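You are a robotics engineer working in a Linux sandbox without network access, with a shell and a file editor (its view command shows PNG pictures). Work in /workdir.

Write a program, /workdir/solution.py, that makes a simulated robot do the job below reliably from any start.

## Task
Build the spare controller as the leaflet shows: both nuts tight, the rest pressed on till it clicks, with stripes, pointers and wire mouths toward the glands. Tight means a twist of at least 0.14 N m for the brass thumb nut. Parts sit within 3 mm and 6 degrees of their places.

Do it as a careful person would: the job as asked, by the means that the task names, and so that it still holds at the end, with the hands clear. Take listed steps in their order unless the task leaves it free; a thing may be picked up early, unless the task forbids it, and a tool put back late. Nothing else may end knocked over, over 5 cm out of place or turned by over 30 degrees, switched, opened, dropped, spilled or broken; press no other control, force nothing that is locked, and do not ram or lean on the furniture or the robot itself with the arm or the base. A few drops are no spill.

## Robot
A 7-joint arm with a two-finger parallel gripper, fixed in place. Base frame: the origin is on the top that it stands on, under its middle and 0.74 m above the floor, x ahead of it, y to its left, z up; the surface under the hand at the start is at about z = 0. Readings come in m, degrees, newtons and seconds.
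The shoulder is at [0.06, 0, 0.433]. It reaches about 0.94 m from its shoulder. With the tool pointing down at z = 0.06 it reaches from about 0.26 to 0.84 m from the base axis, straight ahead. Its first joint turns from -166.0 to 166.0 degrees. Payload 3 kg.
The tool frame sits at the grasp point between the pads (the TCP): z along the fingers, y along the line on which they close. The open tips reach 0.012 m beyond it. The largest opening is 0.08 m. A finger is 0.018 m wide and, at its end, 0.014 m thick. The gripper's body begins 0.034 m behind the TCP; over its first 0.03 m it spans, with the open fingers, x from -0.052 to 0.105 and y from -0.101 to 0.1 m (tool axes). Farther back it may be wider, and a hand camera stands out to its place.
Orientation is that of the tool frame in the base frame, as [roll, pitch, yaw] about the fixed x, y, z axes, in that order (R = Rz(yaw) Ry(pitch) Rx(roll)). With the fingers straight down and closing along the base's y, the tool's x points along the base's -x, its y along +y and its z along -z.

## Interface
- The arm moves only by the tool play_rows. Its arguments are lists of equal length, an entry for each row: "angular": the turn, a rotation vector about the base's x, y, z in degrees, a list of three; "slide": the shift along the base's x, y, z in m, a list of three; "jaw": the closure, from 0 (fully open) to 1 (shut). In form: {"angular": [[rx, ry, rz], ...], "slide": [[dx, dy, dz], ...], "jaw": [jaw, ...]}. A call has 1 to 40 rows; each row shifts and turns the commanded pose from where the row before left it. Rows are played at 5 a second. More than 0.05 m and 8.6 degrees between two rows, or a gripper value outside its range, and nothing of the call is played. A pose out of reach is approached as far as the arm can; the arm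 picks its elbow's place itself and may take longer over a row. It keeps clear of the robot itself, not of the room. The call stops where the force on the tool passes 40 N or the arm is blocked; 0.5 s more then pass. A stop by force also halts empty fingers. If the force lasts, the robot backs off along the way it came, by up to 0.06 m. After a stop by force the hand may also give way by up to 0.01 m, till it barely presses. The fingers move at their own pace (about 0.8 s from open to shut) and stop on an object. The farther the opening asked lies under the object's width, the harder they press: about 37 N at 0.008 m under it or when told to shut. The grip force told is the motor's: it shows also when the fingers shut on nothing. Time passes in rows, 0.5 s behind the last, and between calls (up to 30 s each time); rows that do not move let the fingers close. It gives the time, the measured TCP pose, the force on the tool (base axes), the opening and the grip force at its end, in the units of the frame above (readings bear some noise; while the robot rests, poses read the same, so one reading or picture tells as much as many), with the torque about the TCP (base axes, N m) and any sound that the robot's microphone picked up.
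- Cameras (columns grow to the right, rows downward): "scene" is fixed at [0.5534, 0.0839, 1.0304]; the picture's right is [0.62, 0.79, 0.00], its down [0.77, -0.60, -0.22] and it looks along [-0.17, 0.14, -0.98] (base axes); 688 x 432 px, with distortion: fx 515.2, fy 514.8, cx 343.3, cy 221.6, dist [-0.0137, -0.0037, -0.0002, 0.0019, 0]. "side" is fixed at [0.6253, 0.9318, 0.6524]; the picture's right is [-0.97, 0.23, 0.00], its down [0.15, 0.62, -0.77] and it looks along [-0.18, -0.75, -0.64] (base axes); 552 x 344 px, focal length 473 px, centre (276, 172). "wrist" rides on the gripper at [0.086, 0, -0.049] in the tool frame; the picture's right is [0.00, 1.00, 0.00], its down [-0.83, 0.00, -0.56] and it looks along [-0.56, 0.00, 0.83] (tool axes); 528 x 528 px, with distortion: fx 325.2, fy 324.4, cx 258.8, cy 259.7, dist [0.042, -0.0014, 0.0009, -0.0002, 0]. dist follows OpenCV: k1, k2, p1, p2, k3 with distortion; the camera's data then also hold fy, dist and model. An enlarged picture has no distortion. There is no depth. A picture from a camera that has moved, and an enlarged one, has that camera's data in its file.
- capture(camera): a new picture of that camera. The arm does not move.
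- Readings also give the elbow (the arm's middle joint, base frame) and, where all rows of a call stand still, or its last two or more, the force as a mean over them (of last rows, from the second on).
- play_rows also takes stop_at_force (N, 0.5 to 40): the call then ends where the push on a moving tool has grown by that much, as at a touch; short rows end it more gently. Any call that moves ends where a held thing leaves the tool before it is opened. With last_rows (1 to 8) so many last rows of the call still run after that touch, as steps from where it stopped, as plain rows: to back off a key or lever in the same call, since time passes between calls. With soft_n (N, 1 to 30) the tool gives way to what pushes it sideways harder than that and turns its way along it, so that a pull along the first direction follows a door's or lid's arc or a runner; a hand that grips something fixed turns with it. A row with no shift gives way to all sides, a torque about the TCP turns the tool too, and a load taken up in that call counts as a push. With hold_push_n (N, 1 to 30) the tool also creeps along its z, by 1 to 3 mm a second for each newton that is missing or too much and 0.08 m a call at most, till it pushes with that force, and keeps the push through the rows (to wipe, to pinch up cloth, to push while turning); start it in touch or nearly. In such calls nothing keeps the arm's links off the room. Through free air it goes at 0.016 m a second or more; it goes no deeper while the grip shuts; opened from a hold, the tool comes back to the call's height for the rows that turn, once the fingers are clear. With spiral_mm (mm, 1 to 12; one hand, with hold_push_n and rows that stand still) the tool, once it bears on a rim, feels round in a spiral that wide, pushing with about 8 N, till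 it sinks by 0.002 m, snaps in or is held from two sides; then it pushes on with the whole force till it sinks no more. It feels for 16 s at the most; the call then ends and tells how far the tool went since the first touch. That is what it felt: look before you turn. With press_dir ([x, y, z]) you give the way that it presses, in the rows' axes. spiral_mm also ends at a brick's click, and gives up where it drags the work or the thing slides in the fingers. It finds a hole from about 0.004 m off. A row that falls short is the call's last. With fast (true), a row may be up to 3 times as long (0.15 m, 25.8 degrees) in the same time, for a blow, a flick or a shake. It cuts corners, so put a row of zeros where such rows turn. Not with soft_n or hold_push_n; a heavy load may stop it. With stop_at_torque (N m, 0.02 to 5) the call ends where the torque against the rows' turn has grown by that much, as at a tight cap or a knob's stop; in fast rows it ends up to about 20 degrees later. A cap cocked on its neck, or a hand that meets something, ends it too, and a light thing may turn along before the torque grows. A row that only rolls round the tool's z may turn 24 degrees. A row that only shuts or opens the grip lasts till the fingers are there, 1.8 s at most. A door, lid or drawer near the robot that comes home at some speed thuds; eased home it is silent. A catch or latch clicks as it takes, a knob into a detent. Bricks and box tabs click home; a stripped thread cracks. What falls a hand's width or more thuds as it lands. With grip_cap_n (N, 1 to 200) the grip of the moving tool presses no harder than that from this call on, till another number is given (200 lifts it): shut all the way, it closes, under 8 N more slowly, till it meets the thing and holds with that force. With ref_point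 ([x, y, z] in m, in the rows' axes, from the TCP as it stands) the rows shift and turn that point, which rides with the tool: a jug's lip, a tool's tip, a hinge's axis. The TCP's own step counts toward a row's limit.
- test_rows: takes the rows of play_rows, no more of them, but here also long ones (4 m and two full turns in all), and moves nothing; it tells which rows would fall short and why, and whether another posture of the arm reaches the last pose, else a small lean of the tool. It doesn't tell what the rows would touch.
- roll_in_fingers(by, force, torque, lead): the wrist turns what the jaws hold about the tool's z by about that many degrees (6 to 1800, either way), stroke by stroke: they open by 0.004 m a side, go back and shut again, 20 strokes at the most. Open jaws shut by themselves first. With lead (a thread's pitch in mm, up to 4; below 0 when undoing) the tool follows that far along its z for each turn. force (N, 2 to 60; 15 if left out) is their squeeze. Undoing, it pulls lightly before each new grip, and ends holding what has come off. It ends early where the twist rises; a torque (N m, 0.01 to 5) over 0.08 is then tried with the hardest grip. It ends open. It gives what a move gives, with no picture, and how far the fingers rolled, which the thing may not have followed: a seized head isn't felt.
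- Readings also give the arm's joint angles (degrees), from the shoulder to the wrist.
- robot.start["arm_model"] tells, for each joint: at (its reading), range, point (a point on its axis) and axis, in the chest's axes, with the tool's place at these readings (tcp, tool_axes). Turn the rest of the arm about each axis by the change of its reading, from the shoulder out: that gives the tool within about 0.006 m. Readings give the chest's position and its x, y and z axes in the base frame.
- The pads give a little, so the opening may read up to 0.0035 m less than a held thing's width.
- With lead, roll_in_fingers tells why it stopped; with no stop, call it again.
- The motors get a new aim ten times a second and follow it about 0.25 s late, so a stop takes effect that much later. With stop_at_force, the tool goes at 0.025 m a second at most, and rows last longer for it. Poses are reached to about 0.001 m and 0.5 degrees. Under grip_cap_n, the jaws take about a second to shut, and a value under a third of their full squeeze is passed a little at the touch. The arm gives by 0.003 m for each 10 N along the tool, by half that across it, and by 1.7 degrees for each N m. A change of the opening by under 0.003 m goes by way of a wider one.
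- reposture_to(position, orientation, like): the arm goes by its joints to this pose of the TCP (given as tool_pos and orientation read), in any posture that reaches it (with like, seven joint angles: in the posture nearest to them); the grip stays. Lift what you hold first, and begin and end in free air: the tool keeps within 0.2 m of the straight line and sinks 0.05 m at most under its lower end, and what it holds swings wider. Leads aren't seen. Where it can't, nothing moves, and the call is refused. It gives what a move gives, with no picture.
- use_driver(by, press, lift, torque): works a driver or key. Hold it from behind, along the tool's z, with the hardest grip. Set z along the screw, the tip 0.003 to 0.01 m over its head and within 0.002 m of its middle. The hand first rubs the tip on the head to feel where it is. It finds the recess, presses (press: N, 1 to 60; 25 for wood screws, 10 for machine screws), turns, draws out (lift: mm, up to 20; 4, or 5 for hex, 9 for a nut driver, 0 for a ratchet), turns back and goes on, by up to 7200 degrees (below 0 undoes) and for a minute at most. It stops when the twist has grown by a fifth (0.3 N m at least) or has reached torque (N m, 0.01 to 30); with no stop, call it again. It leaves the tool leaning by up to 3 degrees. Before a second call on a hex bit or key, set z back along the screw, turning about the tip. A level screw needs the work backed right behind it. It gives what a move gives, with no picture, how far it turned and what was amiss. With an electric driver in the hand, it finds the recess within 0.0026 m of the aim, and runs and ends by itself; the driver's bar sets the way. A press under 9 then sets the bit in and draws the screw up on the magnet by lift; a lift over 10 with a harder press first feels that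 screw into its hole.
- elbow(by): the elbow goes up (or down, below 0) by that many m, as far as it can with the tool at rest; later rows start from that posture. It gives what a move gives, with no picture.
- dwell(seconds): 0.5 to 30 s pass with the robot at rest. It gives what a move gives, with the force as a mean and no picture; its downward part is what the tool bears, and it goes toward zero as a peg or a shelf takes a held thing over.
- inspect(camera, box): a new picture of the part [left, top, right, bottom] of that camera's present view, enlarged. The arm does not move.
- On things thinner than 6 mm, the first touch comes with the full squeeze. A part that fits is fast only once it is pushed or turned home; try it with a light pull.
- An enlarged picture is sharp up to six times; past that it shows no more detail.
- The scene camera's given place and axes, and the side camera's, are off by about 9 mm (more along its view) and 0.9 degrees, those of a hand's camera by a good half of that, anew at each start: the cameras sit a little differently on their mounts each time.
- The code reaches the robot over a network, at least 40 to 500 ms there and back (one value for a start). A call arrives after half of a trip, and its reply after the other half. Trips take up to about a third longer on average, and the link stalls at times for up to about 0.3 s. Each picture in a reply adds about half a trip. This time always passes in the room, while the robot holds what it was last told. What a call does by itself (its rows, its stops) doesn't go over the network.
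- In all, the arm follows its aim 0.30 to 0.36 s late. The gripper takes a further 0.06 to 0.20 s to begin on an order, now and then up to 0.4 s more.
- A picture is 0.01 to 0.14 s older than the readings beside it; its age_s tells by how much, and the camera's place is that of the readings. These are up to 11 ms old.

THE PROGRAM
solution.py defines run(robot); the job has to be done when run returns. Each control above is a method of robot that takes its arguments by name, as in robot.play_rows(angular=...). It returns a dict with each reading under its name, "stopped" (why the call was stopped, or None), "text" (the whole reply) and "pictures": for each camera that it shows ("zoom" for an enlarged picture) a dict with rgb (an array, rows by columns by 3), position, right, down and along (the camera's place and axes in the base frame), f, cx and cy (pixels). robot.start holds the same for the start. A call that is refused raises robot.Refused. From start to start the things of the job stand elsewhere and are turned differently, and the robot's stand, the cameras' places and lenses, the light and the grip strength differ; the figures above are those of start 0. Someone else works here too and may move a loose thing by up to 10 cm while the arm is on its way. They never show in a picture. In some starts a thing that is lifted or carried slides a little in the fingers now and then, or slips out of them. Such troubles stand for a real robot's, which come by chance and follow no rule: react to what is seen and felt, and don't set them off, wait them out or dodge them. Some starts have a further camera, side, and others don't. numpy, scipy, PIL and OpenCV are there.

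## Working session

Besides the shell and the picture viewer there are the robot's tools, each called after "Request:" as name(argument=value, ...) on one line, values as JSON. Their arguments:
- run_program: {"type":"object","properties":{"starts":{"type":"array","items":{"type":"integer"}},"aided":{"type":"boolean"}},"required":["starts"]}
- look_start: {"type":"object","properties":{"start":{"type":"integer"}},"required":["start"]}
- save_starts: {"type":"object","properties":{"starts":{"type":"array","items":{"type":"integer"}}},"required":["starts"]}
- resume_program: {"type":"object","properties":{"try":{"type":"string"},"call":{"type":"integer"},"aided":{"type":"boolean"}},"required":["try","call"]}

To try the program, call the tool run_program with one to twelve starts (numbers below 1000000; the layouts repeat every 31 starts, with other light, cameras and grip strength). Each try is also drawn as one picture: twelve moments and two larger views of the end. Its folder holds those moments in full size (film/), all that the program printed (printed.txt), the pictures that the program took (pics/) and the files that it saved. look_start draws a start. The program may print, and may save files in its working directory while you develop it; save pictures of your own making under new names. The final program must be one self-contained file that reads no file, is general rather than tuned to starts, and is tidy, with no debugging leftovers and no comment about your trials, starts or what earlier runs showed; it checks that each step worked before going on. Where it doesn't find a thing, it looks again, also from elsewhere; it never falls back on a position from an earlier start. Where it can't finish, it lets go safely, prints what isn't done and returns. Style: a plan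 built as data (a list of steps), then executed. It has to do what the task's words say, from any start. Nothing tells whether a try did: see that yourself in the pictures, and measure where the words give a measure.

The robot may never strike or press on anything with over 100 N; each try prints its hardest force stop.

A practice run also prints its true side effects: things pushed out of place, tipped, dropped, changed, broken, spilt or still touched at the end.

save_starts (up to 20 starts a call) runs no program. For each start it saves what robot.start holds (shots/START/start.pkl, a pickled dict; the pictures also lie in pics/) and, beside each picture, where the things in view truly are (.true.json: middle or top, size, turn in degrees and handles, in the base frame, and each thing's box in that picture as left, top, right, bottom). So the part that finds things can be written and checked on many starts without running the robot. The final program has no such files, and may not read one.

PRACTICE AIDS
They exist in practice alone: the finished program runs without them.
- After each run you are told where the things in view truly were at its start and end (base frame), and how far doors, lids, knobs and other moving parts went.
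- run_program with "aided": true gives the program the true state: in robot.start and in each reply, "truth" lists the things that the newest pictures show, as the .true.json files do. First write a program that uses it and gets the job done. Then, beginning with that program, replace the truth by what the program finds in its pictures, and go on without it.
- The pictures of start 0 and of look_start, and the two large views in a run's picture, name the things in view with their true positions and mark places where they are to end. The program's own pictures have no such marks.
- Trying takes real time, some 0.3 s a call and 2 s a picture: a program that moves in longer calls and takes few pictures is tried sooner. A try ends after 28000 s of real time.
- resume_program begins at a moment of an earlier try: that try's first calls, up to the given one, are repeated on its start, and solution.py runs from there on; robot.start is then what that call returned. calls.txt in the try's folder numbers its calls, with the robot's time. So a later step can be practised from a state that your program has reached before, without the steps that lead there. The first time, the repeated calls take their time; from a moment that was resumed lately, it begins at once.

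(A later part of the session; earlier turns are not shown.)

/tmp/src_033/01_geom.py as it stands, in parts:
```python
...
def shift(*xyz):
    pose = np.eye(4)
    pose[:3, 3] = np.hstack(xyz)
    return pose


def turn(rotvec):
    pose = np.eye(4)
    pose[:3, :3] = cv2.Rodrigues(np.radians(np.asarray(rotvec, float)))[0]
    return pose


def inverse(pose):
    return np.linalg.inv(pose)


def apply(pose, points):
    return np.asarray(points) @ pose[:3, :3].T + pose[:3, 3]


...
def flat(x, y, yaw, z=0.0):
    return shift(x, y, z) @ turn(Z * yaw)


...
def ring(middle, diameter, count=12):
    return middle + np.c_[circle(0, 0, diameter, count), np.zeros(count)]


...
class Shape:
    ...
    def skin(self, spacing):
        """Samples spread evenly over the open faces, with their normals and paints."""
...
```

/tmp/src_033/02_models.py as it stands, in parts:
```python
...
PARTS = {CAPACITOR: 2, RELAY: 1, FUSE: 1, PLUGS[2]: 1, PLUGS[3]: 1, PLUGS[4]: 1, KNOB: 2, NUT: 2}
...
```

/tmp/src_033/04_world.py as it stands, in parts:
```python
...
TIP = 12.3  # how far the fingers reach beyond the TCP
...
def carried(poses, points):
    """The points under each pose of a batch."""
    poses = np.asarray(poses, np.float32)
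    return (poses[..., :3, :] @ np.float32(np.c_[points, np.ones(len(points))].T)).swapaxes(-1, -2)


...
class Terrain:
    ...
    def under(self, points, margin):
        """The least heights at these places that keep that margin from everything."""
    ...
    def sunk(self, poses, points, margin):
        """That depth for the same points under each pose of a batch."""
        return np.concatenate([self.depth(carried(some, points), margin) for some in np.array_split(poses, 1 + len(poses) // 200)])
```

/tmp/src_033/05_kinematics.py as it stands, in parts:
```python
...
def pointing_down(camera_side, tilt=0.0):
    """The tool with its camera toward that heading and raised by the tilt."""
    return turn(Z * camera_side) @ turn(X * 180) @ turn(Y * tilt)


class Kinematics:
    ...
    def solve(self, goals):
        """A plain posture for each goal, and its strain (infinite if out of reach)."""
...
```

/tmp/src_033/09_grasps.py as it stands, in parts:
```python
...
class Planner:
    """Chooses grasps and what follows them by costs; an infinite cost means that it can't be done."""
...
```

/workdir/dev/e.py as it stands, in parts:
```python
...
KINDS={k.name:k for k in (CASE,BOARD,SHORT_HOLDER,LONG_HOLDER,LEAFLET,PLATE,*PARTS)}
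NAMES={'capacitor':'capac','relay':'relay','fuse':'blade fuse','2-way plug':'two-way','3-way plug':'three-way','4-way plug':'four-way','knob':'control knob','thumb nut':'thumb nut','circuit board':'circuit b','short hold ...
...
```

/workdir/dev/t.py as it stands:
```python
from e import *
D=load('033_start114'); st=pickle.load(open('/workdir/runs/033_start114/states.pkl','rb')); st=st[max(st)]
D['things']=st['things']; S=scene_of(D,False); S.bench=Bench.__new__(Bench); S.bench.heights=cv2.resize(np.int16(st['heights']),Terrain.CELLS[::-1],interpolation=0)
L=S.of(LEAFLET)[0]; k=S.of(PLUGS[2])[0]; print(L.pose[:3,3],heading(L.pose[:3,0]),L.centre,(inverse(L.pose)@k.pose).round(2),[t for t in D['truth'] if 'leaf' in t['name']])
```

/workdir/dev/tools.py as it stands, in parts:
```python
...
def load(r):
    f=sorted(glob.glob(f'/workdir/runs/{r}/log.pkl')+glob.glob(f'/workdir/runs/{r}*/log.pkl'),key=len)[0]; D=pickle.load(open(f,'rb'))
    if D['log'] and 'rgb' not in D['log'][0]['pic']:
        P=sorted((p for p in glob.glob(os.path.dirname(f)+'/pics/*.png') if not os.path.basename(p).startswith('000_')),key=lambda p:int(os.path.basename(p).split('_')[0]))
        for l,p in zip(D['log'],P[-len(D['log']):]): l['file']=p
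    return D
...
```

```bash
cd /workdir; cat src/11_plan.py; cat src/06_arm.py
```

```text
# ---------------------------------------------------------------- the job

class Job(Fitter):
    """The steps of the leaflet. Each either ends with its work checked or raises Trouble."""

    ATTEMPTS = 10

    def take_stock(self):
        self.scene.take_stock()

    def on_site(self):
        """The loose parts that lie in the case or on the board."""
        sites = [(inverse(site.pose), (96, 65) if site.kind is CASE else (83, 52)) for site in self.scene.of(CASE, BOARD)]
        return [part for part in self.scene.loose(*PARTS)
                if any((np.abs(apply(back, part.centre)[:2]) < half).all() for back, half in sites)]

    def supply(self, kind, seats, put, is_in=in_seat):
        """Get a loose thing of that kind into one of the seats, clearing the site for it; return it and its seat."""
        scene = self.scene
        for _ in range(12):
            for thing, seat in itertools.product(scene.loose(kind), seats):
                if is_in(kind, thing.pose, seat):
                    return thing, seat
            if strays := [part for part in self.on_site() if part.kind is not kind]:
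                self.fetch(strays)
                continue
            if not scene.loose(kind):
                scene.search_table()
            if not scene.loose(kind):
                raise Trouble(f"no {kind.name} is to be seen")
            if kind is BOARD:
                scene.restudy(scene.loose(BOARD)[0])
            seat = self.fetch(self.on_site() or scene.loose(kind), seats, put)
            if seat is not None:
                return self.let_go(2.2 if put == self.press_in else 4), seat
        raise Trouble(f"no way was found to get the {kind.name} into its place")

    def free_seats(self, kind, places):
        seats = [self.scene.of(BOARD)[0].pose @ shift(place) for place in places]
        taken = [part.seat for part in self.scene.of(kind) if not part.loose]
        return [seat for seat in seats if all(gap(seat, other)[0] > 8 for other in taken)]

    def set_board(self):
        board, seat = self.supply(BOARD, [self.scene.case.pose @ shift(0, 0, POST)], lambda seat: self.enter(seat, 3))
        if not self.sits(board, seat, 3):
            raise Trouble("the board doesn't lie on its posts")
        board.seat = seat

    def fasten(self, kind, *places):
        while seats := self.free_seats(kind, places):
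            nut, seat = self.supply(kind, seats, lambda seat: self.enter(seat, 7), on_stud)
            tight = self.screw(seat)
            if not (self.sits(nut, seat) and tight):
                raise Trouble("the nut isn't tight on the board")
            nut.seat = seat

    def check_board(self):
        """Measure the board where the nuts have left it."""
        board = self.scene.of(BOARD)[0]
        views = self.scene.look(4, board.centre, 250, 240, spin=2)
        pose, seen = fit_seated(BOARD, board.pose, views, self.scene.around(board.centre, but=board))
        if not (seen and in_seat(BOARD, pose, board.seat)):
            raise Trouble("the board isn't seen on its posts")
        board.pose = pose

    def press_on(self, kind, *places):
        while seats := self.free_seats(kind, places):
            part, seat = self.supply(kind, seats, self.press_in)
            if not (self.clicked(seat) and self.sits(part, seat)):
                self.press_with_tips(part, seat)
                if not self.sits(part, seat):
                    raise Trouble(f"the {kind.name} doesn't sit in its place")
            if not self.clicked(seat):
                self.fetch([part])
                raise Trouble(f"the {kind.name} didn't click and was taken off again")
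            part.pose = part.seat = seat

    def check_parts(self, *steps):
        """Look the pressed parts over, and do these steps again for any that has left its seat."""
        scene = self.scene
        views = scene.look(3, scene.of(BOARD)[0].centre + 10 * Z, 230, 190)
        for part in [part for part in scene.of(*PARTS) if not part.loose and part.kind is not NUT]:
            pose, seen = fit_seated(part.kind, part.seat, views, scene.around(part.centre, but=part))
            if not (seen and in_seat(part.kind, pose, part.seat)):
                seat, part.seat = part.seat, None
                part.seat = seat if self.sits(part, seat) else None
        for step in steps:
            step.action(self, *step.arguments)

    def recover(self, place):
        """Get the hand empty, and look again at what lies round the place of a trouble."""
        place = self.arm.pose[:3, 3] if place is None else place
        if self.arm.load:
            self.set_down()
        if self.scene.case:
            self.scene.search_round(place)

    def perform(self, step):
        """Do a step, recovering from what goes wrong; tell whether it got done."""
        trouble = None
        for _ in range(self.ATTEMPTS):
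            try:
                if trouble:
                    self.recover(getattr(trouble, "place", None))
                step.action(self, *step.arguments)
                return True
            except (Trouble, self.arm.robot.Refused) as new:
                print(f"{step.title}: {new}")
                trouble = new.with_traceback(None)
        return False

    def withdraw(self):
        """Leave the hand empty and high above the table."""
        for _ in range(4):
            with contextlib.suppress(Trouble):
                if self.arm.load:
                    self.set_down()
                self.scene.go(turn(Z * heading(self.arm.pose[:3, 3])) @ shift(430, 0, 330) @ pointing_down(180), slack=40)
                return


def step(title, action, *arguments):
    return SimpleNamespace(title=title, action=action, arguments=arguments)


PRESSINGS = [  # places are in the board's frame
    step("both capacitors", Job.press_on, CAPACITOR, (-36, 33, SOCKET), (-4, 33, SOCKET)),
    step("relay", Job.press_on, RELAY, (-52, -2, SOCKET)),
    step("fuse", Job.press_on, FUSE, (38, 0, SOCKET)),
    step("two-way plug", Job.press_on, PLUGS[2], (-50, -36, SOCKET)),
    step("three-way plug", Job.press_on, PLUGS[3], (-12, -36, SOCKET)),
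    step("four-way plug", Job.press_on, PLUGS[4], (32, -36, SOCKET)),
    step("both knobs", Job.press_on, KNOB, (34, 34, 10.5), (66, 34, 10.5)),
]
PLAN = [
    step("find the things", Job.take_stock),
    step("board onto the studs", Job.set_board),
    step("both nuts tight", Job.fasten, NUT, *((x, y, 2) for x, y in STUDS)),
    step("check of the board", Job.check_board),
    *PRESSINGS,
    step("last check", Job.check_parts, *PRESSINGS),
]


def run(robot):
    job = Job(robot)
    left = list(itertools.dropwhile(job.perform, PLAN))
    job.withdraw()
    print("Not done: " + "; ".join(step.title for step in left) if left else "The controller is built.")


# ---------------------------------------------------------------- moving

class Trouble(Exception):
    """Something went otherwise than planned; place is where to look for the thing concerned."""

    def __init__(self, what, place=None):
        super().__init__(what)
        self.place = place


class Unreachable(Trouble):
    """The hand can't be brought to a pose."""


class Arm:
    """The robot's controls, in mm and poses. Its load is the Hold on what it carries, if anything."""

    TUCKED = np.array([0, -17, 0, 152, 0, 45, 0])  # a posture high over the middle of the table
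    TUCKS = np.array([0, 1, 1, 1, 1, 1, 0])
    STILL = np.zeros((1, 6))

    def __init__(self, robot):
        self.robot, self.kinematics, self.load, self.clicked = robot, Kinematics(robot.start), None, False
        self.aim, self.jaw, self.lens = pose_of(robot.start), 0.0, robot.start["pictures"]["wrist"]
        self.note(robot.start)
        self.mount = inverse(self.pose) @ camera_pose(self.lens)

    def note(self, reply):
        """Take in a reply's readings; tell why the call was stopped, if it was."""
        self.pose, self.joints = pose_of(reply), np.asarray(reply["joint angles"], float)
        self.opening, self.force = 1000 * reply["gripper_width"], np.asarray(reply["contact_force"], float)
        self.torque = np.asarray(reply["ft_torque"], float)
        self.stopped = reply["stopped"] or ("out of reach" if "out of reach" in reply["text"] else "")
        for sound in re.findall("snap|click|pop", " ".join(re.findall("heard.*", reply["text"]))):
            self.clicked = sound != "pop"
        if self.stopped or np.greater(gap(self.aim, self.pose), (6, 3)).any() and np.linalg.norm(self.force) < 6:
            self.aim = self.pose
        if self.load and self.opening < 3:
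            kind, self.load = self.load.kind, None
            raise Trouble(f"the {kind.name} has slipped out of the fingers")
        return self.stopped

    def play(self, twists, **options):
        """Play rows; tell whether they ran to their end."""
        twists = np.asarray(twists, float)
        for rows in np.array_split(twists, np.ceil(len(twists) / 40)):
            self.aim = functools.reduce(nudged, rows, self.aim)
            if self.note(self.robot.play_rows(angular=rows[:, 3:].tolist(), slide=(rows[:, :3] / 1000).tolist(),
                                              jaw=[self.jaw] * len(rows), **options)):
                return False
        return True

    def glide(self, *goals, step=47.0, bend=8.3, rest=0, **options):
        """Move straight through the goals, by that many mm and degrees a row at most, then rest some rows."""
        twists = []
        for start, goal in zip((self.aim, *goals), goals):
            distance, turned = gap(start, goal)
            count = int(np.ceil(max(distance / step, turned / bend, 1)))
            twists += [twist_between(start, goal) / count] * count
        return self.play(np.r_[twists, self.STILL.repeat(rest, 0)], **options)

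    def rise(self, by, **options):
        return self.glide(shift(0, 0, by) @ self.aim, **options)

    def roll(self, by, opening, force=200, **options):
        """Set the fingers, then turn the hand quickly about the vertical; tell whether it got all the way."""
        self.jaw, count = 1 - opening / 80, int(abs(by) / 24.5) + 1
        return self.play(np.r_[self.STILL, [np.r_[0, 0, 0, Z * by / count]] * count], fast=True, grip_cap_n=force, **options)

    def settle(self, goal):
        """Make up for what the hand falls beside a goal nearby; later moves keep that allowance."""
        for _ in range(2):
            error = twist_between(self.pose, goal)
            if np.linalg.norm(error[:2]) < 0.8 and abs(error[2]) < 1.5 and np.linalg.norm(error[3:]) < 0.7:
                break
            if not self.glide(nudged(self.aim, 0.6 * error), step=10, bend=3, rest=1):
                raise Trouble("the hand can't get to its place")
        self.aim = nudged(self.pose, twist_between(self.pose, goal) * min(1, 1.5 / (gap(self.pose, goal)[0] + 1e-6)))

    def feel(self, goal, force, step):
        """Move to a goal or until something is touched; tell how far above the goal the hand ends."""
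        self.glide(goal, step=step, bend=2, rest=1, stop_at_force=force)
        return self.pose[2, 3] - goal[2, 3]

    def relax(self):
        """Take the pressure off what the hand bears on."""
        for _ in range(3):
            if np.linalg.norm(self.force) > 3:
                self.glide(shift(self.force / 3.2) @ self.aim, step=3, rest=2)

    def grip(self, opening, force=200):
        self.jaw = float(np.clip(1 - opening / 80, 0, 1))
        self.play(self.STILL, grip_cap_n=force)

    def points(self):
        """Points all over the hand and its load."""
        load = [apply(self.load.pose, self.load.kind.shape.edges.points[::6])] if self.load else []
        return np.concatenate([hand_points(self.opening), *load])

    def in_view(self):
        """The fingers and the load, placed in the tool's frame."""
        fingers = [(FINGER, turn(Z * side) @ shift(0, self.opening / 2, 0)) for side in (0, 180)]
        return fingers + ([(self.load.kind.shape, self.load.pose)] if self.load else [])

    def plain_posture(self):
        """The plain posture for the hand's present pose, or the present one if there is none like it."""
        (joints,), (strain,) = self.kinematics.solve([self.pose])
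        return joints if strain < np.inf and abs(joints[6] - self.joints[6]) < 150 else self.joints

    def sweep(self, corners):
        """The tool's poses, about a row apart, along a path through these postures."""
        legs = [np.linspace(a, b, 2 + int(np.abs(b - a).max() / 0.7))[1:] for a, b in zip(corners, corners[1:])]
        poses = self.kinematics.forward(np.concatenate([[corners[0]], *legs]))[0]
        turns = Rotation.from_matrix(poses[1:, :3, :3] @ poses[:-1, :3, :3].transpose(0, 2, 1)).magnitude()
        rows = np.maximum(np.linalg.norm(np.diff(poses[:, :3, 3], axis=0), axis=1) / 36, np.degrees(turns) / 6.8)
        return poses[np.r_[False, np.diff(np.floor(np.r_[0, np.cumsum(rows)])) > 0]]

    def route(self, goal, terrain):
        """The clearest way to a goal, from the direct one to those with the hand lifted or the arm tucked up at the ends."""
        ends, points, routes = (self.plain_posture(), self.kinematics.solve([goal])[0][0]), self.points(), []
        lifted = self.kinematics.follow(shift(0, 0, 130) @ [self.pose, goal], ends)[0]
        detours = [[(share, end + share * self.TUCKS * (self.TUCKED - end)) for share in (0, 0.08, 0.2, 0.45, 0.7, 1)] + [(0.5, high)]
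                   for end, high in zip(ends, lifted)]
        for (cost, first), (more, last) in sorted(itertools.product(*detours), key=lambda pair: pair[0][0] + pair[1][0]):
            poses = np.r_[[self.pose], self.sweep([ends[0], first, last, ends[1]]), [goal]]
            depths = terrain.sunk(poses, points, 10)
            routes.append((depths[1:].sum() + cost + more, poses[1:], depths))
            if not depths[1:].any():
                break
        _, poses, depths = min(routes, key=lambda route: route[0])
        if depths.max() > max(depths[0], depths[-1]) + 40:
            raise Unreachable("the hand has no clear way")
        return poses

    def straighten(self, terrain):
        """Go back to the plain posture where the arm has drifted from it and the hand has room to sway."""
        joints = self.plain_posture()
        if np.abs(joints - self.joints).max() > 25 or self.stopped:
            depths = terrain.sunk(np.r_[[self.pose], self.sweep([self.joints, joints])], self.points(), 10)
            if depths.max() < depths[0] + 8:
                angles = Rotation.from_matrix(self.aim[:3, :3]).as_euler("xyz", degrees=True)
                with contextlib.suppress(self.robot.Refused):
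                    self.note(self.robot.reposture_to(position=(self.aim[:3, 3] / 1000).tolist(),
                                                      orientation=angles.tolist(), like=joints.tolist()))

    def travel(self, goal, terrain, slack):
        """Go through free air to a goal, or to within that many mm of it."""
        for _ in range(3):
            self.glide(*self.route(goal, terrain), rest=2)
            if "force" in self.stopped:
                raise Trouble("the hand met something on its way")
            self.straighten(terrain)
            if np.less(gap(self.pose, goal), (slack, slack / 2)).all():
                return
        raise Unreachable("the arm can't get there")
```

```bash
cd /workdir; cat dev/fake.py; cat dev/e.py; python3 -c "
import json
for t in json.load(open('shots/21/pics/000_scene.true.json'))[:40] if isinstance(json.load(open('shots/21/pics/000_scene.true.json')),list) else [json.load(open('shots/21/pics/000_scene.true.json'))]: print(t)
" | cut -c1-260
```

```text
# flow test without physics: fake.py LAYOUT...
from e import *
import e as E
import json,resource,traceback
D0=load('024_start0'); V=int(os.environ.get('V',0))
def layout(n,rng):
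    T={}
    for f in sorted(glob.glob(f'/workdir/shots/{n}/pics/*.true.json')):
        J=json.load(open(f))
        for t in J if isinstance(J,list) else J['things']:
            if 'centre' in t: T[t['name'],tuple(t['centre'])]=t
    T=list(T.values()); things=[Thing(PLATE,np.eye(4))]; others=[]
    for t in T:
        k=[KINDS[a] for a,b in NAMES.items() if b in t['name']]; c=np.array(t['centre'])*1000
        if t['name']=='leaflet':
            L=flat(*c[:2],t['yaw'])@shift(0,-95,0); things+=[Thing(LEAFLET,L),Thing(CASE,L@shift(-30,-160,0))]
        elif k:
            k=k[0]; R=turn(Z*t['yaw'])@turn(X*t['tilt']*rng.choice([-1,1]))
            if k is CAPACITOR: R=R@turn(Z*rng.uniform(0,360)) if t['tilt']>45 else R
            things.append(Thing(k,shift(c)@R@shift(-k.shape.middle)))
        else: others.append(t)
    return things,others
class Fake:
    class Refused(Exception): pass
    def __init__(s):
        s.start=dict(D0['start']); s.start['pictures']={'wrist':pickle.load(open('/workdir/shots/0/start.pkl','rb'))['pictures']['wrist']}
        s.K=Kinematics(s.start); s.pose=pose_of(s.start); s.j=np.array(s.start['joint angles']); s.w=80; s.t=0; s.target=None; s.rolls=0; s.hits=set(); s.n=0
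    def reply(s,stop=None,text=''):
        s.n+=1; return {'tool_pos':s.pose[:3,3]/1000,'orientation':Rotation.from_matrix(s.pose[:3,:3]).as_euler('xyz',degrees=True),'joint angles':s.j,'gripper_width':s.w/1000,'contact_force':[0,0,0],'ft_torque':[0,0,0],'stopped':stop,'text':text}
    def play_rows(s,angular,slide,jaw,stop_at_force=0,**k):
        assert len(jaw)<=40; s.t+=.7; P=[]; A=JOB.arm
        s.w=80*(1-jaw[0]) if jaw[0]<1 else (A.load.width-1 if A.load else s.target-1 if s.target else 0)
        if k.get('stop_at_torque'):
            s.rolls+=1; s.w=18; s.t+=1
            if s.rolls%10 in (9,0): return s.reply('torque')
        if stop_at_force>=24:
            for d in slide: s.t+=.2
            s.pose=shift(0,0,np.sum(slide,0)[2]*1000+11)@s.pose; return s.reply('force','heard: snap')
        if stop_at_force==2.5: s.pose=shift(0,0,np.sum(slide,0)[2]*1000+6)@s.pose; return s.reply('force')
        for a,d in zip(angular,slide):
            assert np.linalg.norm(d)<=.05 and np.linalg.norm(a)<=(25.8 if k.get('fast') else 8.6),(a,d)
            s.pose=nudged(s.pose,np.r_[np.array(d)*1000,a]); s.t+=.2; P.append(s.pose)
        stop=None
        for i,p in enumerate(P):
            if i and np.allclose(p,P[i-1]): continue
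            j,ok=s.K.follow([p],[s.j],6)
            if not ok[0]: j,ok=s.K.follow([p],j,25)
            s.j=j[0]
            if not ok[0]:
                q=s.K.forward(j)[0][0]
                if gap(p,q)[0]>5 or gap(p,q)[1]>3: s.pose=q; stop='out of reach'; P=P[:i+1]; print('   short',gap(p,q),s.j.round()); break
        pts=carried(np.array(P),hand_points(s.w)).reshape(-1,3); lp=carried(np.array(P)@A.load.pose,A.load.kind.shape.corners).reshape(-1,3) if A.load else pts[:0]
        fn=[f.name for f in traceback.extract_stack()]
        for t in JOB.scene.things:
            for what,q in (('hand',pts),('load',lp)):
                if what=='load' and set(fn)&{'enter','press_in','swivel','bring'} and 'go' not in fn: continue
                d=t.distance(q,1).min(initial=1)
                if d<-.8 and 'screw' not in fn and (what,t.kind.name,fn[-4]) not in s.hits and not(s.target and what=='hand' and d>-1.2): s.hits.add((what,t.kind.name,fn[-4])); print('   HIT',what,t.kind.name,round(d,1),'/'.join(fn[-6:-1]))
        if pts[:,2].min()<-.3: print('   HIT table',pts[:,2].min(),fn[-5:-1])
        return s.reply(stop)
    def reposture_to(s,position,orientation,like): s.j=np.array(like); s.t+=3; return s.reply()
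    def roll_in_fingers(s,**k): s.rolls+=1; s.t+=52; return s.reply('torque asked for' if s.rolls%3==0 else None)
def main(n):
    global JOB
    rng=np.random.default_rng(n); things,others=layout(n,rng); R=Fake(); JOB=J=Job(R); S=J.scene; t0=time.time()
    def stock():
        S.things=things; S.case=S.of(CASE)[0]; B=S.bench=Bench.__new__(Bench); rows,columns=np.indices(np.array(Terrain.CELLS)//5); B.places=np.dstack([columns+.5,rows+.5,0*rows])*5+np.r_[Terrain.CORNER,0]
        B.heights=Terrain([([block(0,0,*np.array(o['size'][:2])*1000+10,0,o['foot_top_z'][1]*1000+10,'any')],flat(*np.array(o['centre'][:2])*1000,o['yaw'])) for o in others]).heights//10
        B.top=(B.places[...,0]>100)&(B.places[...,0]<900)&(abs(B.places[...,1])<700); B.bare=B.top&(B.heights[::5,::5]==0)
        for t in S.of(*PARTS):
            c=apply(inverse(S.case.pose),t.centre); low=apply(t.pose,t.kind.shape.corners)[:,2].min()
            if low>4 or (abs(c[:2])<(125,95)).all(): t.pose=S.case.pose@shift(np.r_[np.clip(c[:2],-30,30)*(1,.3)+(0,0),0]-c*(1,1,0)+Z*(8-low))@inverse(S.case.pose)@t.pose
        for k in S.lacking(): print('   lacking',k.name); S.add(k,S.case.pose@flat(rng.uniform(-150,150),-170,0,-k.shape.low[2]))
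    S.scout=lambda p: S.look(4,p+50*Z,380,slant=17,spin=2); S.take_stock=stock; S.picture=lambda *a,**k: None; S.confirm=lambda t: None
    S.measure_hold=lambda: (J.arm.load.pose,.5); S.search_round=lambda p: None; S.search_table=lambda: None
    def restudy(t):
        S.look(3,t.centre,250,130)
        if t.kind in PARTS:
            up=t.pose[2,:3]; rests=[Z,-Z,unit(up*(1,1,0))] if t.kind.is_round else [*np.eye(3),*-np.eye(3)]; rest=max(rests,key=lambda r:r@up)
            t.pose=jiggled(t.pose[None],t.kind.centre,np.r_[0,0,0,unit(np.cross(t.pose[:3,:3]@rest,Z))*angle(rest,up)][None])[0]
            low=apply(t.pose,t.kind.shape.corners)[:,2].min()
            if low<5: t.pose=shift(0,0,-low)@t.pose
    S.restudy=restudy
    def lose(t,why=''): raise Trouble(t.kind.name+why,t.centre)
    S.lose=lose
    E.fit_seated=lambda k,seat,v,o:(seat,True)
    f=J.close_on
    def close_on(t,h,sp):
        R.target=h.width
        try: return f(t,h,sp)
        finally: R.target=None
    J.close_on=close_on; p=J.pick; nm=J.planner.next_move; line=[]
    def pick(g):
        T=g.thing.pose@inverse(g.hold.pose); line.append(f"| {g.thing.kind.name[:5]} r{np.hypot(*g.thing.centre[:2]):.0f} c{g.cost:.0f} t{angle(-T[:3,2],Z):.0f} l{g.hold.lean:.0f}"+(' ROUGH' if g.hold.rough else '')); p(g)
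    def move(*a):
        r=nm(*a); w={'seat':'','swivel':'sw','holder':'HOLDER','table':'TABLE'}[r[0]]
        if w and w!=line[-1]: line.append(w)
        return r
    J.pick=pick; J.planner.next_move=move; Job.ATTEMPTS=2
    print('== layout',n)
    if os.environ.get('TIP'):
        s0=S.take_stock
        def stock2():
            s0()
            for t in S.of(*PARTS):
                t.pose=shift(t.centre)@turn(Z*rng.uniform(0,360))@CUBE_TURNS[rng.integers(24)]@shift(-t.kind.centre) if t.centre[2]<20 and np.linalg.norm(t.centre-S.case.centre)>130 else t.pose
                if t.kind in HOLDERS and t.pose[2,2]>.9: t.pose=t.pose@turn(X*90)
                if np.linalg.norm(t.centre-S.case.centre)>130: t.pose=shift(0,0,-apply(t.pose,t.kind.shape.corners)[:,2].min())@t.pose
        S.take_stock=stock2
    left=list(itertools.dropwhile(J.perform,PLAN)); J.withdraw()
    print('  ',' '.join(line)); print('  ','LEFT '+left[0].title if left else 'done',f'sim {R.t:.0f} calls {R.n} cpu {time.time()-t0:.0f}',resource.getrusage(0).ru_maxrss//1000,'MB',flush=True)
for n in sys.argv[1:]:
    try: main(int(n))
    except Exception: print(traceback.format_exc()[-700:])
import sys; sys.path.insert(0,'/workdir/dev')
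from tools import *
use(globals())
import time
KINDS={k.name:k for k in (CASE,BOARD,SHORT_HOLDER,LONG_HOLDER,LEAFLET,PLATE,*PARTS)}
NAMES={'capacitor':'capac','relay':'relay','fuse':'blade fuse','2-way plug':'two-way','3-way plug':'three-way','4-way plug':'four-way','knob':'control knob','thumb nut':'thumb nut','circuit board':'circuit b','short holder':'short parts','long holder':'long parts'}
def grid(ims,n,s):
    ims=[cv2.resize(i,(s,s),interpolation=cv2.INTER_AREA) for i in ims]; ims+=[ims[0]*0]*(-len(ims)%n)
    return np.vstack([np.hstack(ims[i:i+n]) for i in range(0,len(ims),n)])
def view_of(D,i,fringe=4.):
    l=D['log'][i]; p=pic_of(l); v=View(p,camera_pose(p)@inverse(D['nominal']),D['mount'])
    for s in (0,180): v.usable[v.covered(FINGER.solids,v.tool@turn(Z*s)@shift(0,(l['w'] if l['w'] is not None else .08)*500,0),fringe*v.focus/100)]=0
    return v
class FakeArm:
    def __init__(s,D): s.kinematics=Kinematics(D['start']); s.mount=D['nominal']; s.load=None; s.joints=np.array(D['start']['joint angles']); s.pose=pose_of(D['start'])
def scene_of(D,wide=True):
    S=Scene(FakeArm(D)); S.mount=D['mount']; S.wood=D['wood']; S.things=[Thing(KINDS[t[0]],t[1]) for t in D['things']]; S.case=S.of(CASE)[0]
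    if wide:
        S.wide=[view_of(D,i) for i in range(20)]
        for i,v in enumerate(S.wide): judge_paints(v,S.wood,v.focus/(480 if i<8 else 400 if i<16 else 280))
        fixed=[t for t in S.things if t.kind not in PARTS]; S.claim(S.wide,fixed); S.bench=Bench(S.wide,fixed)
    return S
def truths(D,kind): return [np.array(t['centre'])*1000 for t in D['truth'] if NAMES[kind.name] in t['name']]
{'time_s': 0.0, 'things': [{'name': 'circuit board', 'centre': [0.742, 0.459, 0.013], 'size': [0.166, 0.104, 0.026], 'yaw': -107.0, 'tilt': 0, 'foot_top_z': [0.0, 0.026], 'box': [265, 293, 319, 379]}, {'name': 'capacitor', 'centre': [0.376, 0.065, 0.011], 'siz
```

```bash
cd /workdir; cat src/08_scene.py
```

```text
# ---------------------------------------------------------------- what is where

class Thing:
    def __init__(self, kind, pose):
        self.kind, self.pose, self.seat = kind, pose, None

    @property
    def loose(self):
        return self.seat is None and (self.kind in PARTS or self.kind in FLAT_THINGS)

    @property
    def centre(self):
        return apply(self.pose, self.kind.centre)

    @property
    def placed(self):
        return self.kind.shape, self.pose

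    def distance(self, points, most=1e3):
        return self.kind.shape.distance(apply(inverse(self.pose), points), most)


class Bench:
    """What wide views tell of the table: where it is, where it is bare, and how high unknown things may be."""

    STEP = 5

    def __init__(self, views, things):
        rows, columns = np.indices(np.array(Terrain.CELLS) // self.STEP)
        self.places = np.dstack([columns + 0.5, rows + 0.5, 0 * rows]) * self.STEP + np.r_[Terrain.CORNER, 0]
        verdicts = [self.verdict(view, things) for view in views]
        wooden, unknown = self.votes(views, verdicts, self.places)
        self.bare = (wooden >= 2) & (wooden > 2 * unknown)
        standing = self.opened(unknown > wooden, 3)
        self.top = cv2.blur(np.float32(wooden > unknown) - 1.5 * np.float32(standing), (51, 51)) > 0.02
        heights = 140 * np.float32(self.opened(standing, 6))  # shiny things mirror the wood and seem too low
        for level in range(10, 281, 10):
            heights[standing] = np.maximum(heights[standing], level)
            wooden, unknown = self.votes(views, verdicts, self.places[standing] + Z * level)
            standing[standing] = unknown > wooden
        self.heights = np.zeros(Terrain.CELLS, np.int16)
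        self.raise_to(heights)

    @staticmethod
    def opened(mask, size):
        return cv2.morphologyEx(np.uint8(mask), cv2.MORPH_OPEN, np.ones((size, size), np.uint8)) > 0

    @staticmethod
    def verdict(view, things):
        """For each pixel: 1 where it shows wood, -1 where it shows something unknown, else 0."""
        wooden = cv2.medianBlur(np.uint8(view.paint_odds[..., CHANNEL["wood"]] > -0.7 * ODDS), 5) > 0
        known = np.any([view.covered(thing.kind.shape.solids, thing.pose, 3) for thing in things], 0)
        return np.where(known, 0, np.where(wooden, 1, -1)) * view.usable

    @staticmethod
    def votes(views, verdicts, points):
        said = np.array([view.read(verdict, points) for view, verdict in zip(views, verdicts)])
        return (said > 0).sum(0), (said < 0).sum(0)

    def holds(self, points):
        columns, rows = np.moveaxis((points[..., :2] - Terrain.CORNER) // self.STEP, -1, 0).astype(int)
        return self.top[np.clip(rows, 0, len(self.top) - 1), np.clip(columns, 0, self.top.shape[1] - 1)]

    def raise_to(self, heights):
        np.maximum(self.heights, cv2.resize(np.int16(heights), Terrain.CELLS[::-1], interpolation=cv2.INTER_NEAREST), out=self.heights)

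    def add_tops(self, views, things, place):
        """Add what seems to float over the table round a place: of a shiny thing only the top may show."""
        verdicts = [self.verdict(view, things) * self.holds(view.on_level(np.indices(view.size).T, 0)) for view in views]
        near = np.linalg.norm(self.places - place, axis=2) < 220
        for level in range(40, 161, 10):
            wooden, unknown = self.votes(views, verdicts, self.places[near] + Z * level)
            floating = near.copy()
            floating[near] = (unknown >= 2) & (unknown > 2 * wooden)
            self.raise_to(level * self.opened(floating, 4))

    def forget(self, point, radius):
        """What stands at that point has become known."""
        cv2.circle(self.heights, (point[:2] - Terrain.CORNER).astype(int).tolist(), int(radius), 0, -1)


class Scene:
    """The things on the table, as the hand's camera finds them."""

    LOOKS = np.array([pointing_down(side, tilt) for side in range(0, 360, 30) for tilt in (-20, 0, 20)]).repeat(4, 0)
    SIGHTS = np.tile([(0, -0.45), (0, 0.05), (0.45, -0.3), (-0.45, -0.3)], (36, 1))  # past the fingers
    LEVELS = np.arange(4, 50, 3)

    def __init__(self, arm):
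        self.arm, self.mount, self.chance = arm, arm.mount, np.random.default_rng(0)
        self.things, self.futile = [Thing(PLATE, np.eye(4))], []
        self.wood = self.bench = self.case = None

    def of(self, *kinds):
        return [thing for thing in self.things if thing.kind in kinds]

    def loose(self, *kinds):
        return [thing for thing in self.of(*kinds) if thing.loose]

    def add(self, kind, pose):
        thing = Thing(kind, pose)
        self.things.append(thing)
        return thing

    def lose(self, thing, why="isn't where it was expected"):
        """Give up what is known of a thing, so that it is sought anew."""
        self.things.remove(thing)
        raise Trouble(f"the {thing.kind.name} {why}", thing.centre)

    def around(self, point, reach=70, but=None):
        """The placed shapes that may hide something near a point."""
        return [thing.placed for thing in self.things if thing is not but and thing.distance([point], reach)[0] < reach]

    def terrain(self, *without, ground=0):
        return Terrain([(thing.kind.bulk, thing.pose) for thing in self.things if thing not in without], ground)

    def airspace(self, floor):
        """The terrain with the unknown things in it, and nowhere lower than the floor."""
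        return self.terrain(ground=np.maximum(self.bench.heights, floor) if self.bench else 275)

    def go(self, goal, floor=45, slack=6):
        """Lift the hand clear of what is under it and take it to the goal."""
        arm = self.arm
        buried = self.terrain(ground=floor).depth(apply(arm.pose, arm.points()), 10)
        if buried > 2:
            arm.rise(min(buried + 3, 140), step=20)
        arm.travel(goal, self.airspace(floor), slack)

    def picture(self, target=None, field=None, past_hand=True):
        """A view from where the hand is: all that it shows, or that many mm around the target."""
        arm, lens = self.arm, self.arm.lens
        if field is None:
            reply = arm.robot.capture(camera="wrist")
        else:
            seen, size = apply(inverse(arm.pose @ self.mount), target), np.array(lens["rgb"].shape[1::-1])
            half = min(lens["f"] * field / 2 / seen[2], size.min() / 2 - 1)
            middle = np.clip((lens["cx"], lens["cy"]) + lens["f"] * seen[:2] / seen[2], half, size - 1 - half)
            reply = arm.robot.inspect(camera="wrist", box=np.r_[middle - half, middle + half].astype(int).tolist())
        picture = next(iter(reply["pictures"].values()))
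        view = View(picture, camera_pose(picture) @ inverse(arm.mount), self.mount)
        for shape, pose in arm.in_view() if past_hand else ():
            view.usable[view.covered(shape.solids, view.tool @ pose, view.focus / 25)] = 0
        if target is not None:
            judge_paints(view, self.wood, view.scale(target))
        return view

    def looks(self, target, distance, field=None, slant=35, spin=0):
        """Views of a place from one side after another; with spin, the hand is also turned between them."""
        arm, tools = self.arm, self.LOOKS.copy()
        room = max(0.78 - field / 2 / distance, 0) if field else 0.2
        sights = unit(np.c_[np.clip(self.SIGHTS, -room, room), np.ones(len(tools))])
        rays = np.einsum("nij,nj->ni", (tools @ self.mount)[:, :3, :3], sights)
        tools[:, :3, 3] = target - rays * distance - tools[:, :3, :3] @ self.mount[:3, 3]
        joints, costs = arm.kinematics.solve(tools)
        costs += self.airspace(130).sunk(tools, arm.points(), 10)
        near = [part for part in self.of(*PARTS) if np.linalg.norm(part.centre - target) < 12]
        line = target - rays[:, None] * np.arange(8, distance, 3)[:, None]
        costs += np.minimum(self.terrain(*near).depth(line, 0), 15) / 3
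        costs += np.abs(np.degrees(np.arccos(-rays[:, 2])) - slant) / 10 + 0.5 * self.chance.random(len(tools))
        while costs.min() < 40:
            best = (costs + np.minimum(np.abs(joints - arm.joints).max(1) / 30, 6)).argmin()
            apart = np.degrees(np.arccos(np.clip(rays @ rays[best], -1, 1)))
            costs += np.maximum(0, 1.65 * slant - apart) / 6 + spin * np.maximum(0, tools[:, :3, 0] @ tools[best, :3, 0])
            costs[best] = np.inf
            with contextlib.suppress(Unreachable):
                self.go(tools[best], 130, 25)
                yield self.picture(target, field)

    def look(self, count, *arguments, **options):
        return list(itertools.islice(self.looks(*arguments, **options), count))

    def survey(self):
        """Wide views from high up, all round the arm's reach."""
        views, along = [], unit(np.array([110 + 60 * self.chance.random(), 0, -480]))
        bearings = np.linspace(-87.5, 87.5, 8) + self.chance.uniform(-6, 6)
        for bearing in bearings[::1 if heading(self.arm.pose[:3, 3]) < 0 else -1]:
            right, camera = unit(np.cross(-Y * np.sign(bearing), along)), shift(400, 0, 480)
            camera[:3, :3] = np.c_[right, np.cross(along, right), along]
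            with contextlib.suppress(Unreachable):
                self.go(turn(Z * bearing) @ camera @ inverse(self.mount), slack=25)
                views.append(self.picture())
        self.wood = wood_hue(views) if self.wood is None else self.wood
        for view in views:
            judge_paints(view, self.wood, view.focus / 480)
        return views

    def survey_site(self):
        """Wide views of the table around the case."""
        targets = apply(self.case.pose, [(x, -60, 0) for x in (-300, -60, 180, 420)])
        targets = sorted(targets, key=lambda target: np.linalg.norm(target - self.arm.pose[:3, 3]))
        return [view for target in targets for view in self.look(2, target, 450, slant=20)]

    def scout(self, place):
        """Look at what stands round a place that the surveys may have shown poorly."""
        self.bench.add_tops(self.look(4, place + 50 * Z, 380, slant=17, spin=2), self.things, place)

    @staticmethod
    def claim(views, things):
        """Keep what known things cover from being taken for something new."""
        for view, thing in itertools.product(views, things):
            solids, grown = thing.kind.shape.solids, view.focus / view.range
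            if thing.kind in (LEAFLET, PLATE):
                view.paint_odds[view.covered(solids, thing.pose, 3 * grown)] = 0
            for paint in ("black", "green", "yellow", "brass", "orange", "grey"):
                own = [solid for solid in solids if solid.paint == paint or (solid.paint, paint) == ("any", "black")]
                if own:
                    odds = view.paint_odds[..., CHANNEL[paint]]
                    np.minimum(odds, -ODDS // 5, out=odds, where=view.covered(own, thing.pose, grown))

    def find_case(self):
        """Find the case and the leaflet, learn from the case how the camera sits on the hand, and return the views."""
        self.things, self.bench, self.case = self.of(PLATE), None, None
        wide = self.survey()
        places = [place for _, place in peaks(wide, "pale", (300, 0), 700, [10], 80, 0.5)]
        pose, support = find_flat(CASE, wide, places[:12])
        if support > 0.05:
            self.case, leaflet = self.add(CASE, pose), self.add(LEAFLET, find_leaflet(wide, pose))
            wide += self.survey_site()
            self.bench = Bench(wide, self.things)
            close = self.look(4, self.case.centre, 300, 300, spin=3)
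            showing = [view for view in wide if view.shows(pose[:3, 3])]
            pose, mount, support = calibrate(pose, close + showing[:4], self.arm.mount)
            if support > 0.12 and likeness(CASE.shape, pose, close)["black"] > 0:
                self.case.pose, self.mount = pose, mount
                for view in wide + close:
                    view.pose = view.tool @ mount
                leaflet.pose = find_leaflet(wide + close, pose)
                return wide + close
        self.case = None
        raise Trouble("the case wasn't found")

    def find_lying(self, kind, views, middle, reach):
        """Add a flat thing that these views show on the table, if they do."""
        found = peaks(views, kind.paint, middle, reach, [4], FLAT_THINGS[kind], -0.3)
        pose, support = find_loose(kind, views, [place for _, place in found if self.bench.holds(place)][:8])
        if support > 0.16 and all(gap(pose, thing.pose)[0] > 40 for thing in self.of(*FLAT_THINGS)):
            self.claim(views, [self.add(kind, pose)])

    def study(self, place, paint):
        """Look closely at a place and add the loose part of that paint that lies there, if there is one."""
        views, found = [], []
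        for view, least in zip(itertools.islice(self.looks(place, 250, 130), 3), (-0.05, 0.15, 0.3)):
            views.append(view)
            self.claim([view], self.things)
            found = peaks(views, paint, place, 36, self.LEVELS, 12, least)
            if not found:
                break
        if len(views) < 2 or not found:
            return None
        place = max(found, key=lambda peak: peak[0] - np.linalg.norm(peak[1][:2] - place[:2]) / 30)[1]
        ground = self.terrain(*self.of(PLATE)).under(ring(place, 18), 0).min()
        others = self.around(place)
        fits = find_part([kind for kind in PARTS if kind.paint == paint], views, place, others, ground * (ground > 1))
        if not fits or fits[0].support < 0.2 or likeness(fits[0].kind.shape, fits[0].pose, views, others)[paint] < 0.5:
            return None
        part = Thing(fits[0].kind, fits[0].pose)
        if any(np.median(thing.distance(ring(part.centre, 11))) < 2 for thing in self.things if thing not in self.loose(*PARTS)):
            return None
        twins = [thing for thing in self.loose(*PARTS) if np.linalg.norm(thing.centre - part.centre) < 8]
        self.things = [thing for thing in self.things if thing not in twins] + [part]
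        self.bench.forget(part.centre, part.kind.shape.radius + 12)
        return part

    def restudy(self, thing):
        """Look closely at a loose thing and correct its pose."""
        if thing.kind in PARTS:
            self.things.remove(thing)
            if not self.study(thing.centre, thing.kind.paint):
                raise Trouble(f"the {thing.kind.name} isn't where it was put", thing.centre)
        else:
            pose, support = find_loose(thing.kind, self.look(3, thing.centre, 270, 250), [thing.centre])
            if support < 0.16:
                self.lose(thing)
            thing.pose = pose

    def lacking(self):
        """The kinds of which fewer are known than there are."""
        known = [thing.kind for thing in self.things] + [self.arm.load and self.arm.load.kind]
        return [kind for kind in (*FLAT_THINGS, *PARTS) if known.count(kind) < PARTS.get(kind, 1)]

    def pursue(self, kind, views, middle, reach):
        """Study the likeliest places in these views until all parts of a kind are known."""
        def visits(place, earlier):
            return sum(paint == kind.paint and np.linalg.norm(place[:2] - other[:2]) < 20 for paint, other in earlier)

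        def doubt(strength, place):
            return max(0, np.linalg.norm(place - self.case.centre) - 350) / 200 + 0.5 * visits(place, self.futile) - strength

        misses = []
        while kind in self.lacking() and len(misses) < 4:
            found = sorted(peaks(views, kind.paint, middle, reach, self.LEVELS[::3], 12, 0.1), key=lambda peak: doubt(*peak))
            places = [place for _, place in found
                      if self.bench.holds(place) and 150 < np.hypot(*place[:2]) < 960 and not visits(place, misses)]
            if not places:
                break
            known, part = len(self.things), self.study(places[0], kind.paint)
            self.claim(views, [part] if part else [])
            if len(self.things) == known:
                misses.append((kind.paint, places[0]))
        self.futile += misses

    def renew(self, views, middle, reach):
        """Forget the loose things that these wide views show to be gone, and seek what is lacking round the middle."""
        for thing in self.loose(*PARTS, *FLAT_THINGS):
            showing = [view for view in views if view.shows(thing.centre) and np.linalg.norm(view.eye - thing.centre) < 600]
            others = self.around(thing.centre, 300, thing)
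            if len(showing) > 1 and likeness(thing.kind.shape, thing.pose, showing, others)[thing.kind.paint] < -0.1:
                self.things.remove(thing)
        self.claim(views, self.things)
        for kind in self.lacking():
            if kind in FLAT_THINGS:
                self.find_lying(kind, views, middle, reach)
        for kind in self.lacking():
            if kind in PARTS:
                self.pursue(kind, views, middle, reach)

    def search_round(self, place):
        """Seek a single lacking part right at a place; unless that is all, look at everything round it."""
        lacking, place = self.lacking(), place * (1, 1, 0) + 15 * Z
        if not (len(lacking) == 1 and lacking[0] in PARTS and self.study(place, lacking[0].paint)) or self.lacking():
            self.renew(self.look(3, place, 380, slant=25), place, 260)

    def search_table(self):
        self.renew(self.survey() + self.survey_site(), self.case.centre, 750)

    def take_stock(self):
        """Find the case, the board, the holders and the parts."""
        views = self.find_case()
        self.renew(views, self.case.centre, 750)
        if self.lacking():
            self.search_table()
        self.bench = Bench(views, self.things)

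    def confirm(self, thing):
        """Check a thing's pose on a view from where the hand is, unless it is hidden there, and follow it a little."""
        shape, others = thing.kind.shape, self.around(thing.centre, but=thing)
        view = self.picture(thing.centre, 2 * shape.radius + 25)
        pose, support = fit_edges(shape, thing.pose, [view], (2.5, 1.5, 1), np.array([1, 1, 1e-3, 1e-3, 1e-3, 2]), others=others)
        if len(support) * shape.spacing > 50:
            if support.mean() < 0.15 or likeness(shape, pose, [view], others)[thing.kind.paint] < 0.2:
                self.lose(thing)
            thing.pose = pose

    def measure_hold(self):
        """The load's pose in the fingers, as a view of it shows, and its edges' support."""
        hold = self.arm.load
        kind, shape, fingers = hold.kind, hold.kind.shape, self.arm.in_view()[:2]
        view = self.picture(apply(self.arm.pose @ hold.pose, shape.middle), 2 * shape.radius + 20, past_hand=False)
        view.pose = self.mount
        fits = [fit_hold(kind, hold.pose[None], view, fingers)]
        if fits[0][1] < 0.3 and kind in PARTS:
            turned = hold.swivelled(hold.lean - np.arange(-15, 106, 15)).pose
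            guesses = np.concatenate([shift(x, 0, z) @ turned for x, z in ((0, 0), (3, 2), (-2, -3))])
            fits.append(fit_hold(kind, guesses, view, fingers))
        pose, support = max(fits, key=lambda fit: fit[1])
        lean = Hold(kind, pose).lean
        if kind in (CAPACITOR, KNOB) and abs(lean) < 40:
            pose = find_spin(kind, pose, view, fingers)
        elif kind is CAPACITOR and lean > 0:
            pose = find_stripe(pose, view)
        return pose, support
```

View /workdir/shots/21/pics/000_side.png

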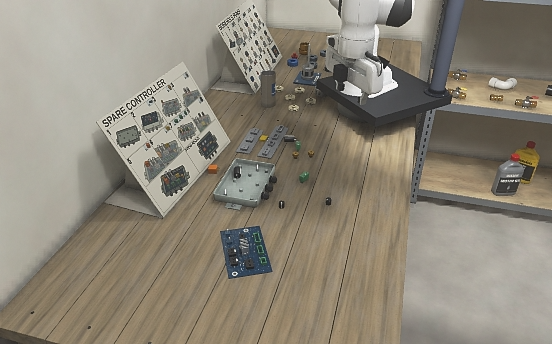

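```bash
cd /workdir/dev; export OMP_NUM_THREADS=1; cat >> t.py <<'EOF'
print([ (t['name'],t['centre'],t['yaw']) for t in D['truth'] if 'plug' in t['name']])
import json
for t in json.load(open('/workdir/shots/21/pics/000_scene.true.json'))['things']:
    if 'plug' in t['name'] or 'leaf' in t['name']: print(t)
P=Planner(S)
terrain=S.terrain(k); skin=apply(k.pose,k.kind.shape.skin(2.5).points); top=skin[skin[:,2]>skin[:,2].max()-1].mean(0)
stages=range(0,29,7)
way=min(ring(0*Z,2,24), key=lambda way: sum(terrain.under(skin + by * way, by // 2).mean() for by in stages)); print(way,top)
for leans in ((0,),(-20,20),(-30,30)):
    T=np.array([pointing_down(side,tilt)@turn(X*l) for side in range(0,360,15) for tilt in (-30,-15,0,15,25,35,45) for l in leans])
    tips=np.array([(x,y,TIP) for x in (-9,9) for y in (-14,14)]); z=carried(T,tips); low=z[np.arange(len(T)),z[...,2].argmin(1)]
    T[:,:3,3]=top-low
    lacks=sunk(terrain,T,0,2); ok=lacks<1
    j,s=S.arm.kinematics.solve(T[ok]) if ok.any() else (None,np.zeros(0))
    print(leans,ok.sum(),np.isfinite(s).sum(),np.sort(lacks)[:5])
EOF
python3 t.py
```

```text
[719.94 109.43   0.  ] -140.15856470378728 [767.12  52.88 131.83] [[  0.43  -0.9   -0.   250.78]
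 [  0.9    0.43   0.    76.72]
 [  0.    -0.     1.     7.97]
 [  0.     0.     0.     1.  ]] [{'name': 'leaflet', 'centre': [0.232, -0.529, 0.133], 'size': [0.42, 0.193, 0.265], 'yaw': -135.0, 'tilt': 0, 'foot_top_z': [0.0, 0.265]}, {'name': 'leaflet', 'centre': [0.778, 0.037, 0.133], 'size': [0.42, 0.193, 0.265], 'yaw': -140.0, 'tilt': 0, 'foot_top_z': [0.0, 0.265]}]
[('two-way terminal plug', [0.575, -0.11, 0.012], -76.0), ('three-way terminal plug', [0.379, 0.119, 0.012], -118.0), ('four-way terminal plug', [0.457, 0.28, 0.012], 22.0)]
{'name': 'two-way terminal plug', 'centre': [0.575, -0.11, 0.012], 'size': [0.016, 0.014, 0.024], 'yaw': -76.0, 'tilt': 0, 'foot_top_z': [0.0, 0.025], 'box': [270, 83, 279, 93]}
{'name': 'three-way terminal plug', 'centre': [0.379, 0.119, 0.012], 'size': [0.024, 0.014, 0.024], 'yaw': -118.0, 'tilt': 0, 'foot_top_z': [0.0, 0.025], 'box': [382, 131, 389, 144]}
{'name': 'four-way terminal plug', 'centre': [0.457, 0.28, 0.012], 'size': [0.031, 0.014, 0.024], 'yaw': 22.0, 'tilt': 0, 'foot_top_z': [0.0, 0.025], 'box': [376, 201, 390, 216]}
[-0.5   0.87  0.  ] [ 576.49 -110.46   24.83]
(0,) 1 1 [ 0.   31.45 38.09 39.57 45.45]
(-20, 20) 0 0 [ 3.47 11.67 13.88 16.51 20.89]
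(-30, 30) 8 1 [0. 0. 0. 0. 0.]
```

```bash
cd /workdir/dev; export OMP_NUM_THREADS=1; cat > aud.py <<'EOF'
from e import *
import json
D0=load('024_start0')
def layout(n):
    T={}
    for f in sorted(glob.glob(f'/workdir/shots/{n}/pics/*.true.json')):
        for t in json.load(open(f))['things']:
            if 'centre' in t: T[t['name'],tuple(t['centre'])]=t
    return list(T.values())
for n in range(31):
    T=layout(n); Ls=[t for t in T if t['name']=='leaflet']; out=[]
    for t in T:
        k=[KINDS[a] for a,b in NAMES.items() if b in t['name']]
        if k and k[0] in PARTS:
            for l in Ls:
                c=apply(inverse(flat(*np.array(l['centre'][:2])*1000,l['yaw'])@shift(0,-95,0)),np.array(t['centre'])*1000)
                if c[1]>-45 and abs(c[0])<330: out.append((k[0].name,c[:2].round().tolist(),t['tilt'],round(np.hypot(*t['centre'][:2]),2)))
    print(n,[l['yaw'] for l in Ls],sum(any(b in t['name'] and KINDS[a] in PARTS for a,b in NAMES.items()) for t in T),out)
EOF
python3 aud.py
```

```text
0 [-134.0] 11 [('4-way plug', [247.0, -20.0], 0, np.float64(0.46))]
1 [] 11 []
2 [] 11 []
3 [-2.0] 11 [('relay', [168.0, -25.0], 90, np.float64(0.8)), ('knob', [-89.0, -41.0], 0, np.float64(0.6)), ('thumb nut', [-155.0, -39.0], 0, np.float64(0.57))]
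4 [] 11 []
5 [] 11 []
6 [-90.0] 11 [('capacitor', [103.0, -33.0], 90, np.float64(0.57)), ('knob', [20.0, -30.0], 0, np.float64(0.63)), ('knob', [-287.0, -44.0], 0, np.float64(0.86))]
7 [0.0] 11 [('capacitor', [253.0, -11.0], 90, np.float64(0.81))]
8 [] 11 []
9 [-2.0] 11 []
10 [] 11 []
11 [-2.0] 11 [('4-way plug', [272.0, -26.0], 0, np.float64(0.74)), ('knob', [-292.0, -25.0], 0, np.float64(0.47)), ('thumb nut', [-316.0, 18.0], 0, np.float64(0.52))]
12 [-3.0] 11 []
13 [] 11 []
14 [] 11 []
15 [-136.0] 11 [('3-way plug', [267.0, 8.0], 0, np.float64(0.53))]
16 [] 11 []
17 [0.0] 11 []
18 [] 11 []
19 [] 11 []
20 [-44.0] 11 []
21 [] 11 []
22 [3.0] 11 []
23 [] 11 []
24 [-137.0] 11 [('capacitor', [110.0, -31.0], 90, np.float64(0.55))]
25 [] 11 []
26 [] 11 []
27 [] 11 []
28 [] 11 []
29 [] 11 []
30 [0.0] 11 [('4-way plug', [240.0, -37.0], 0, np.float64(0.74))]
```

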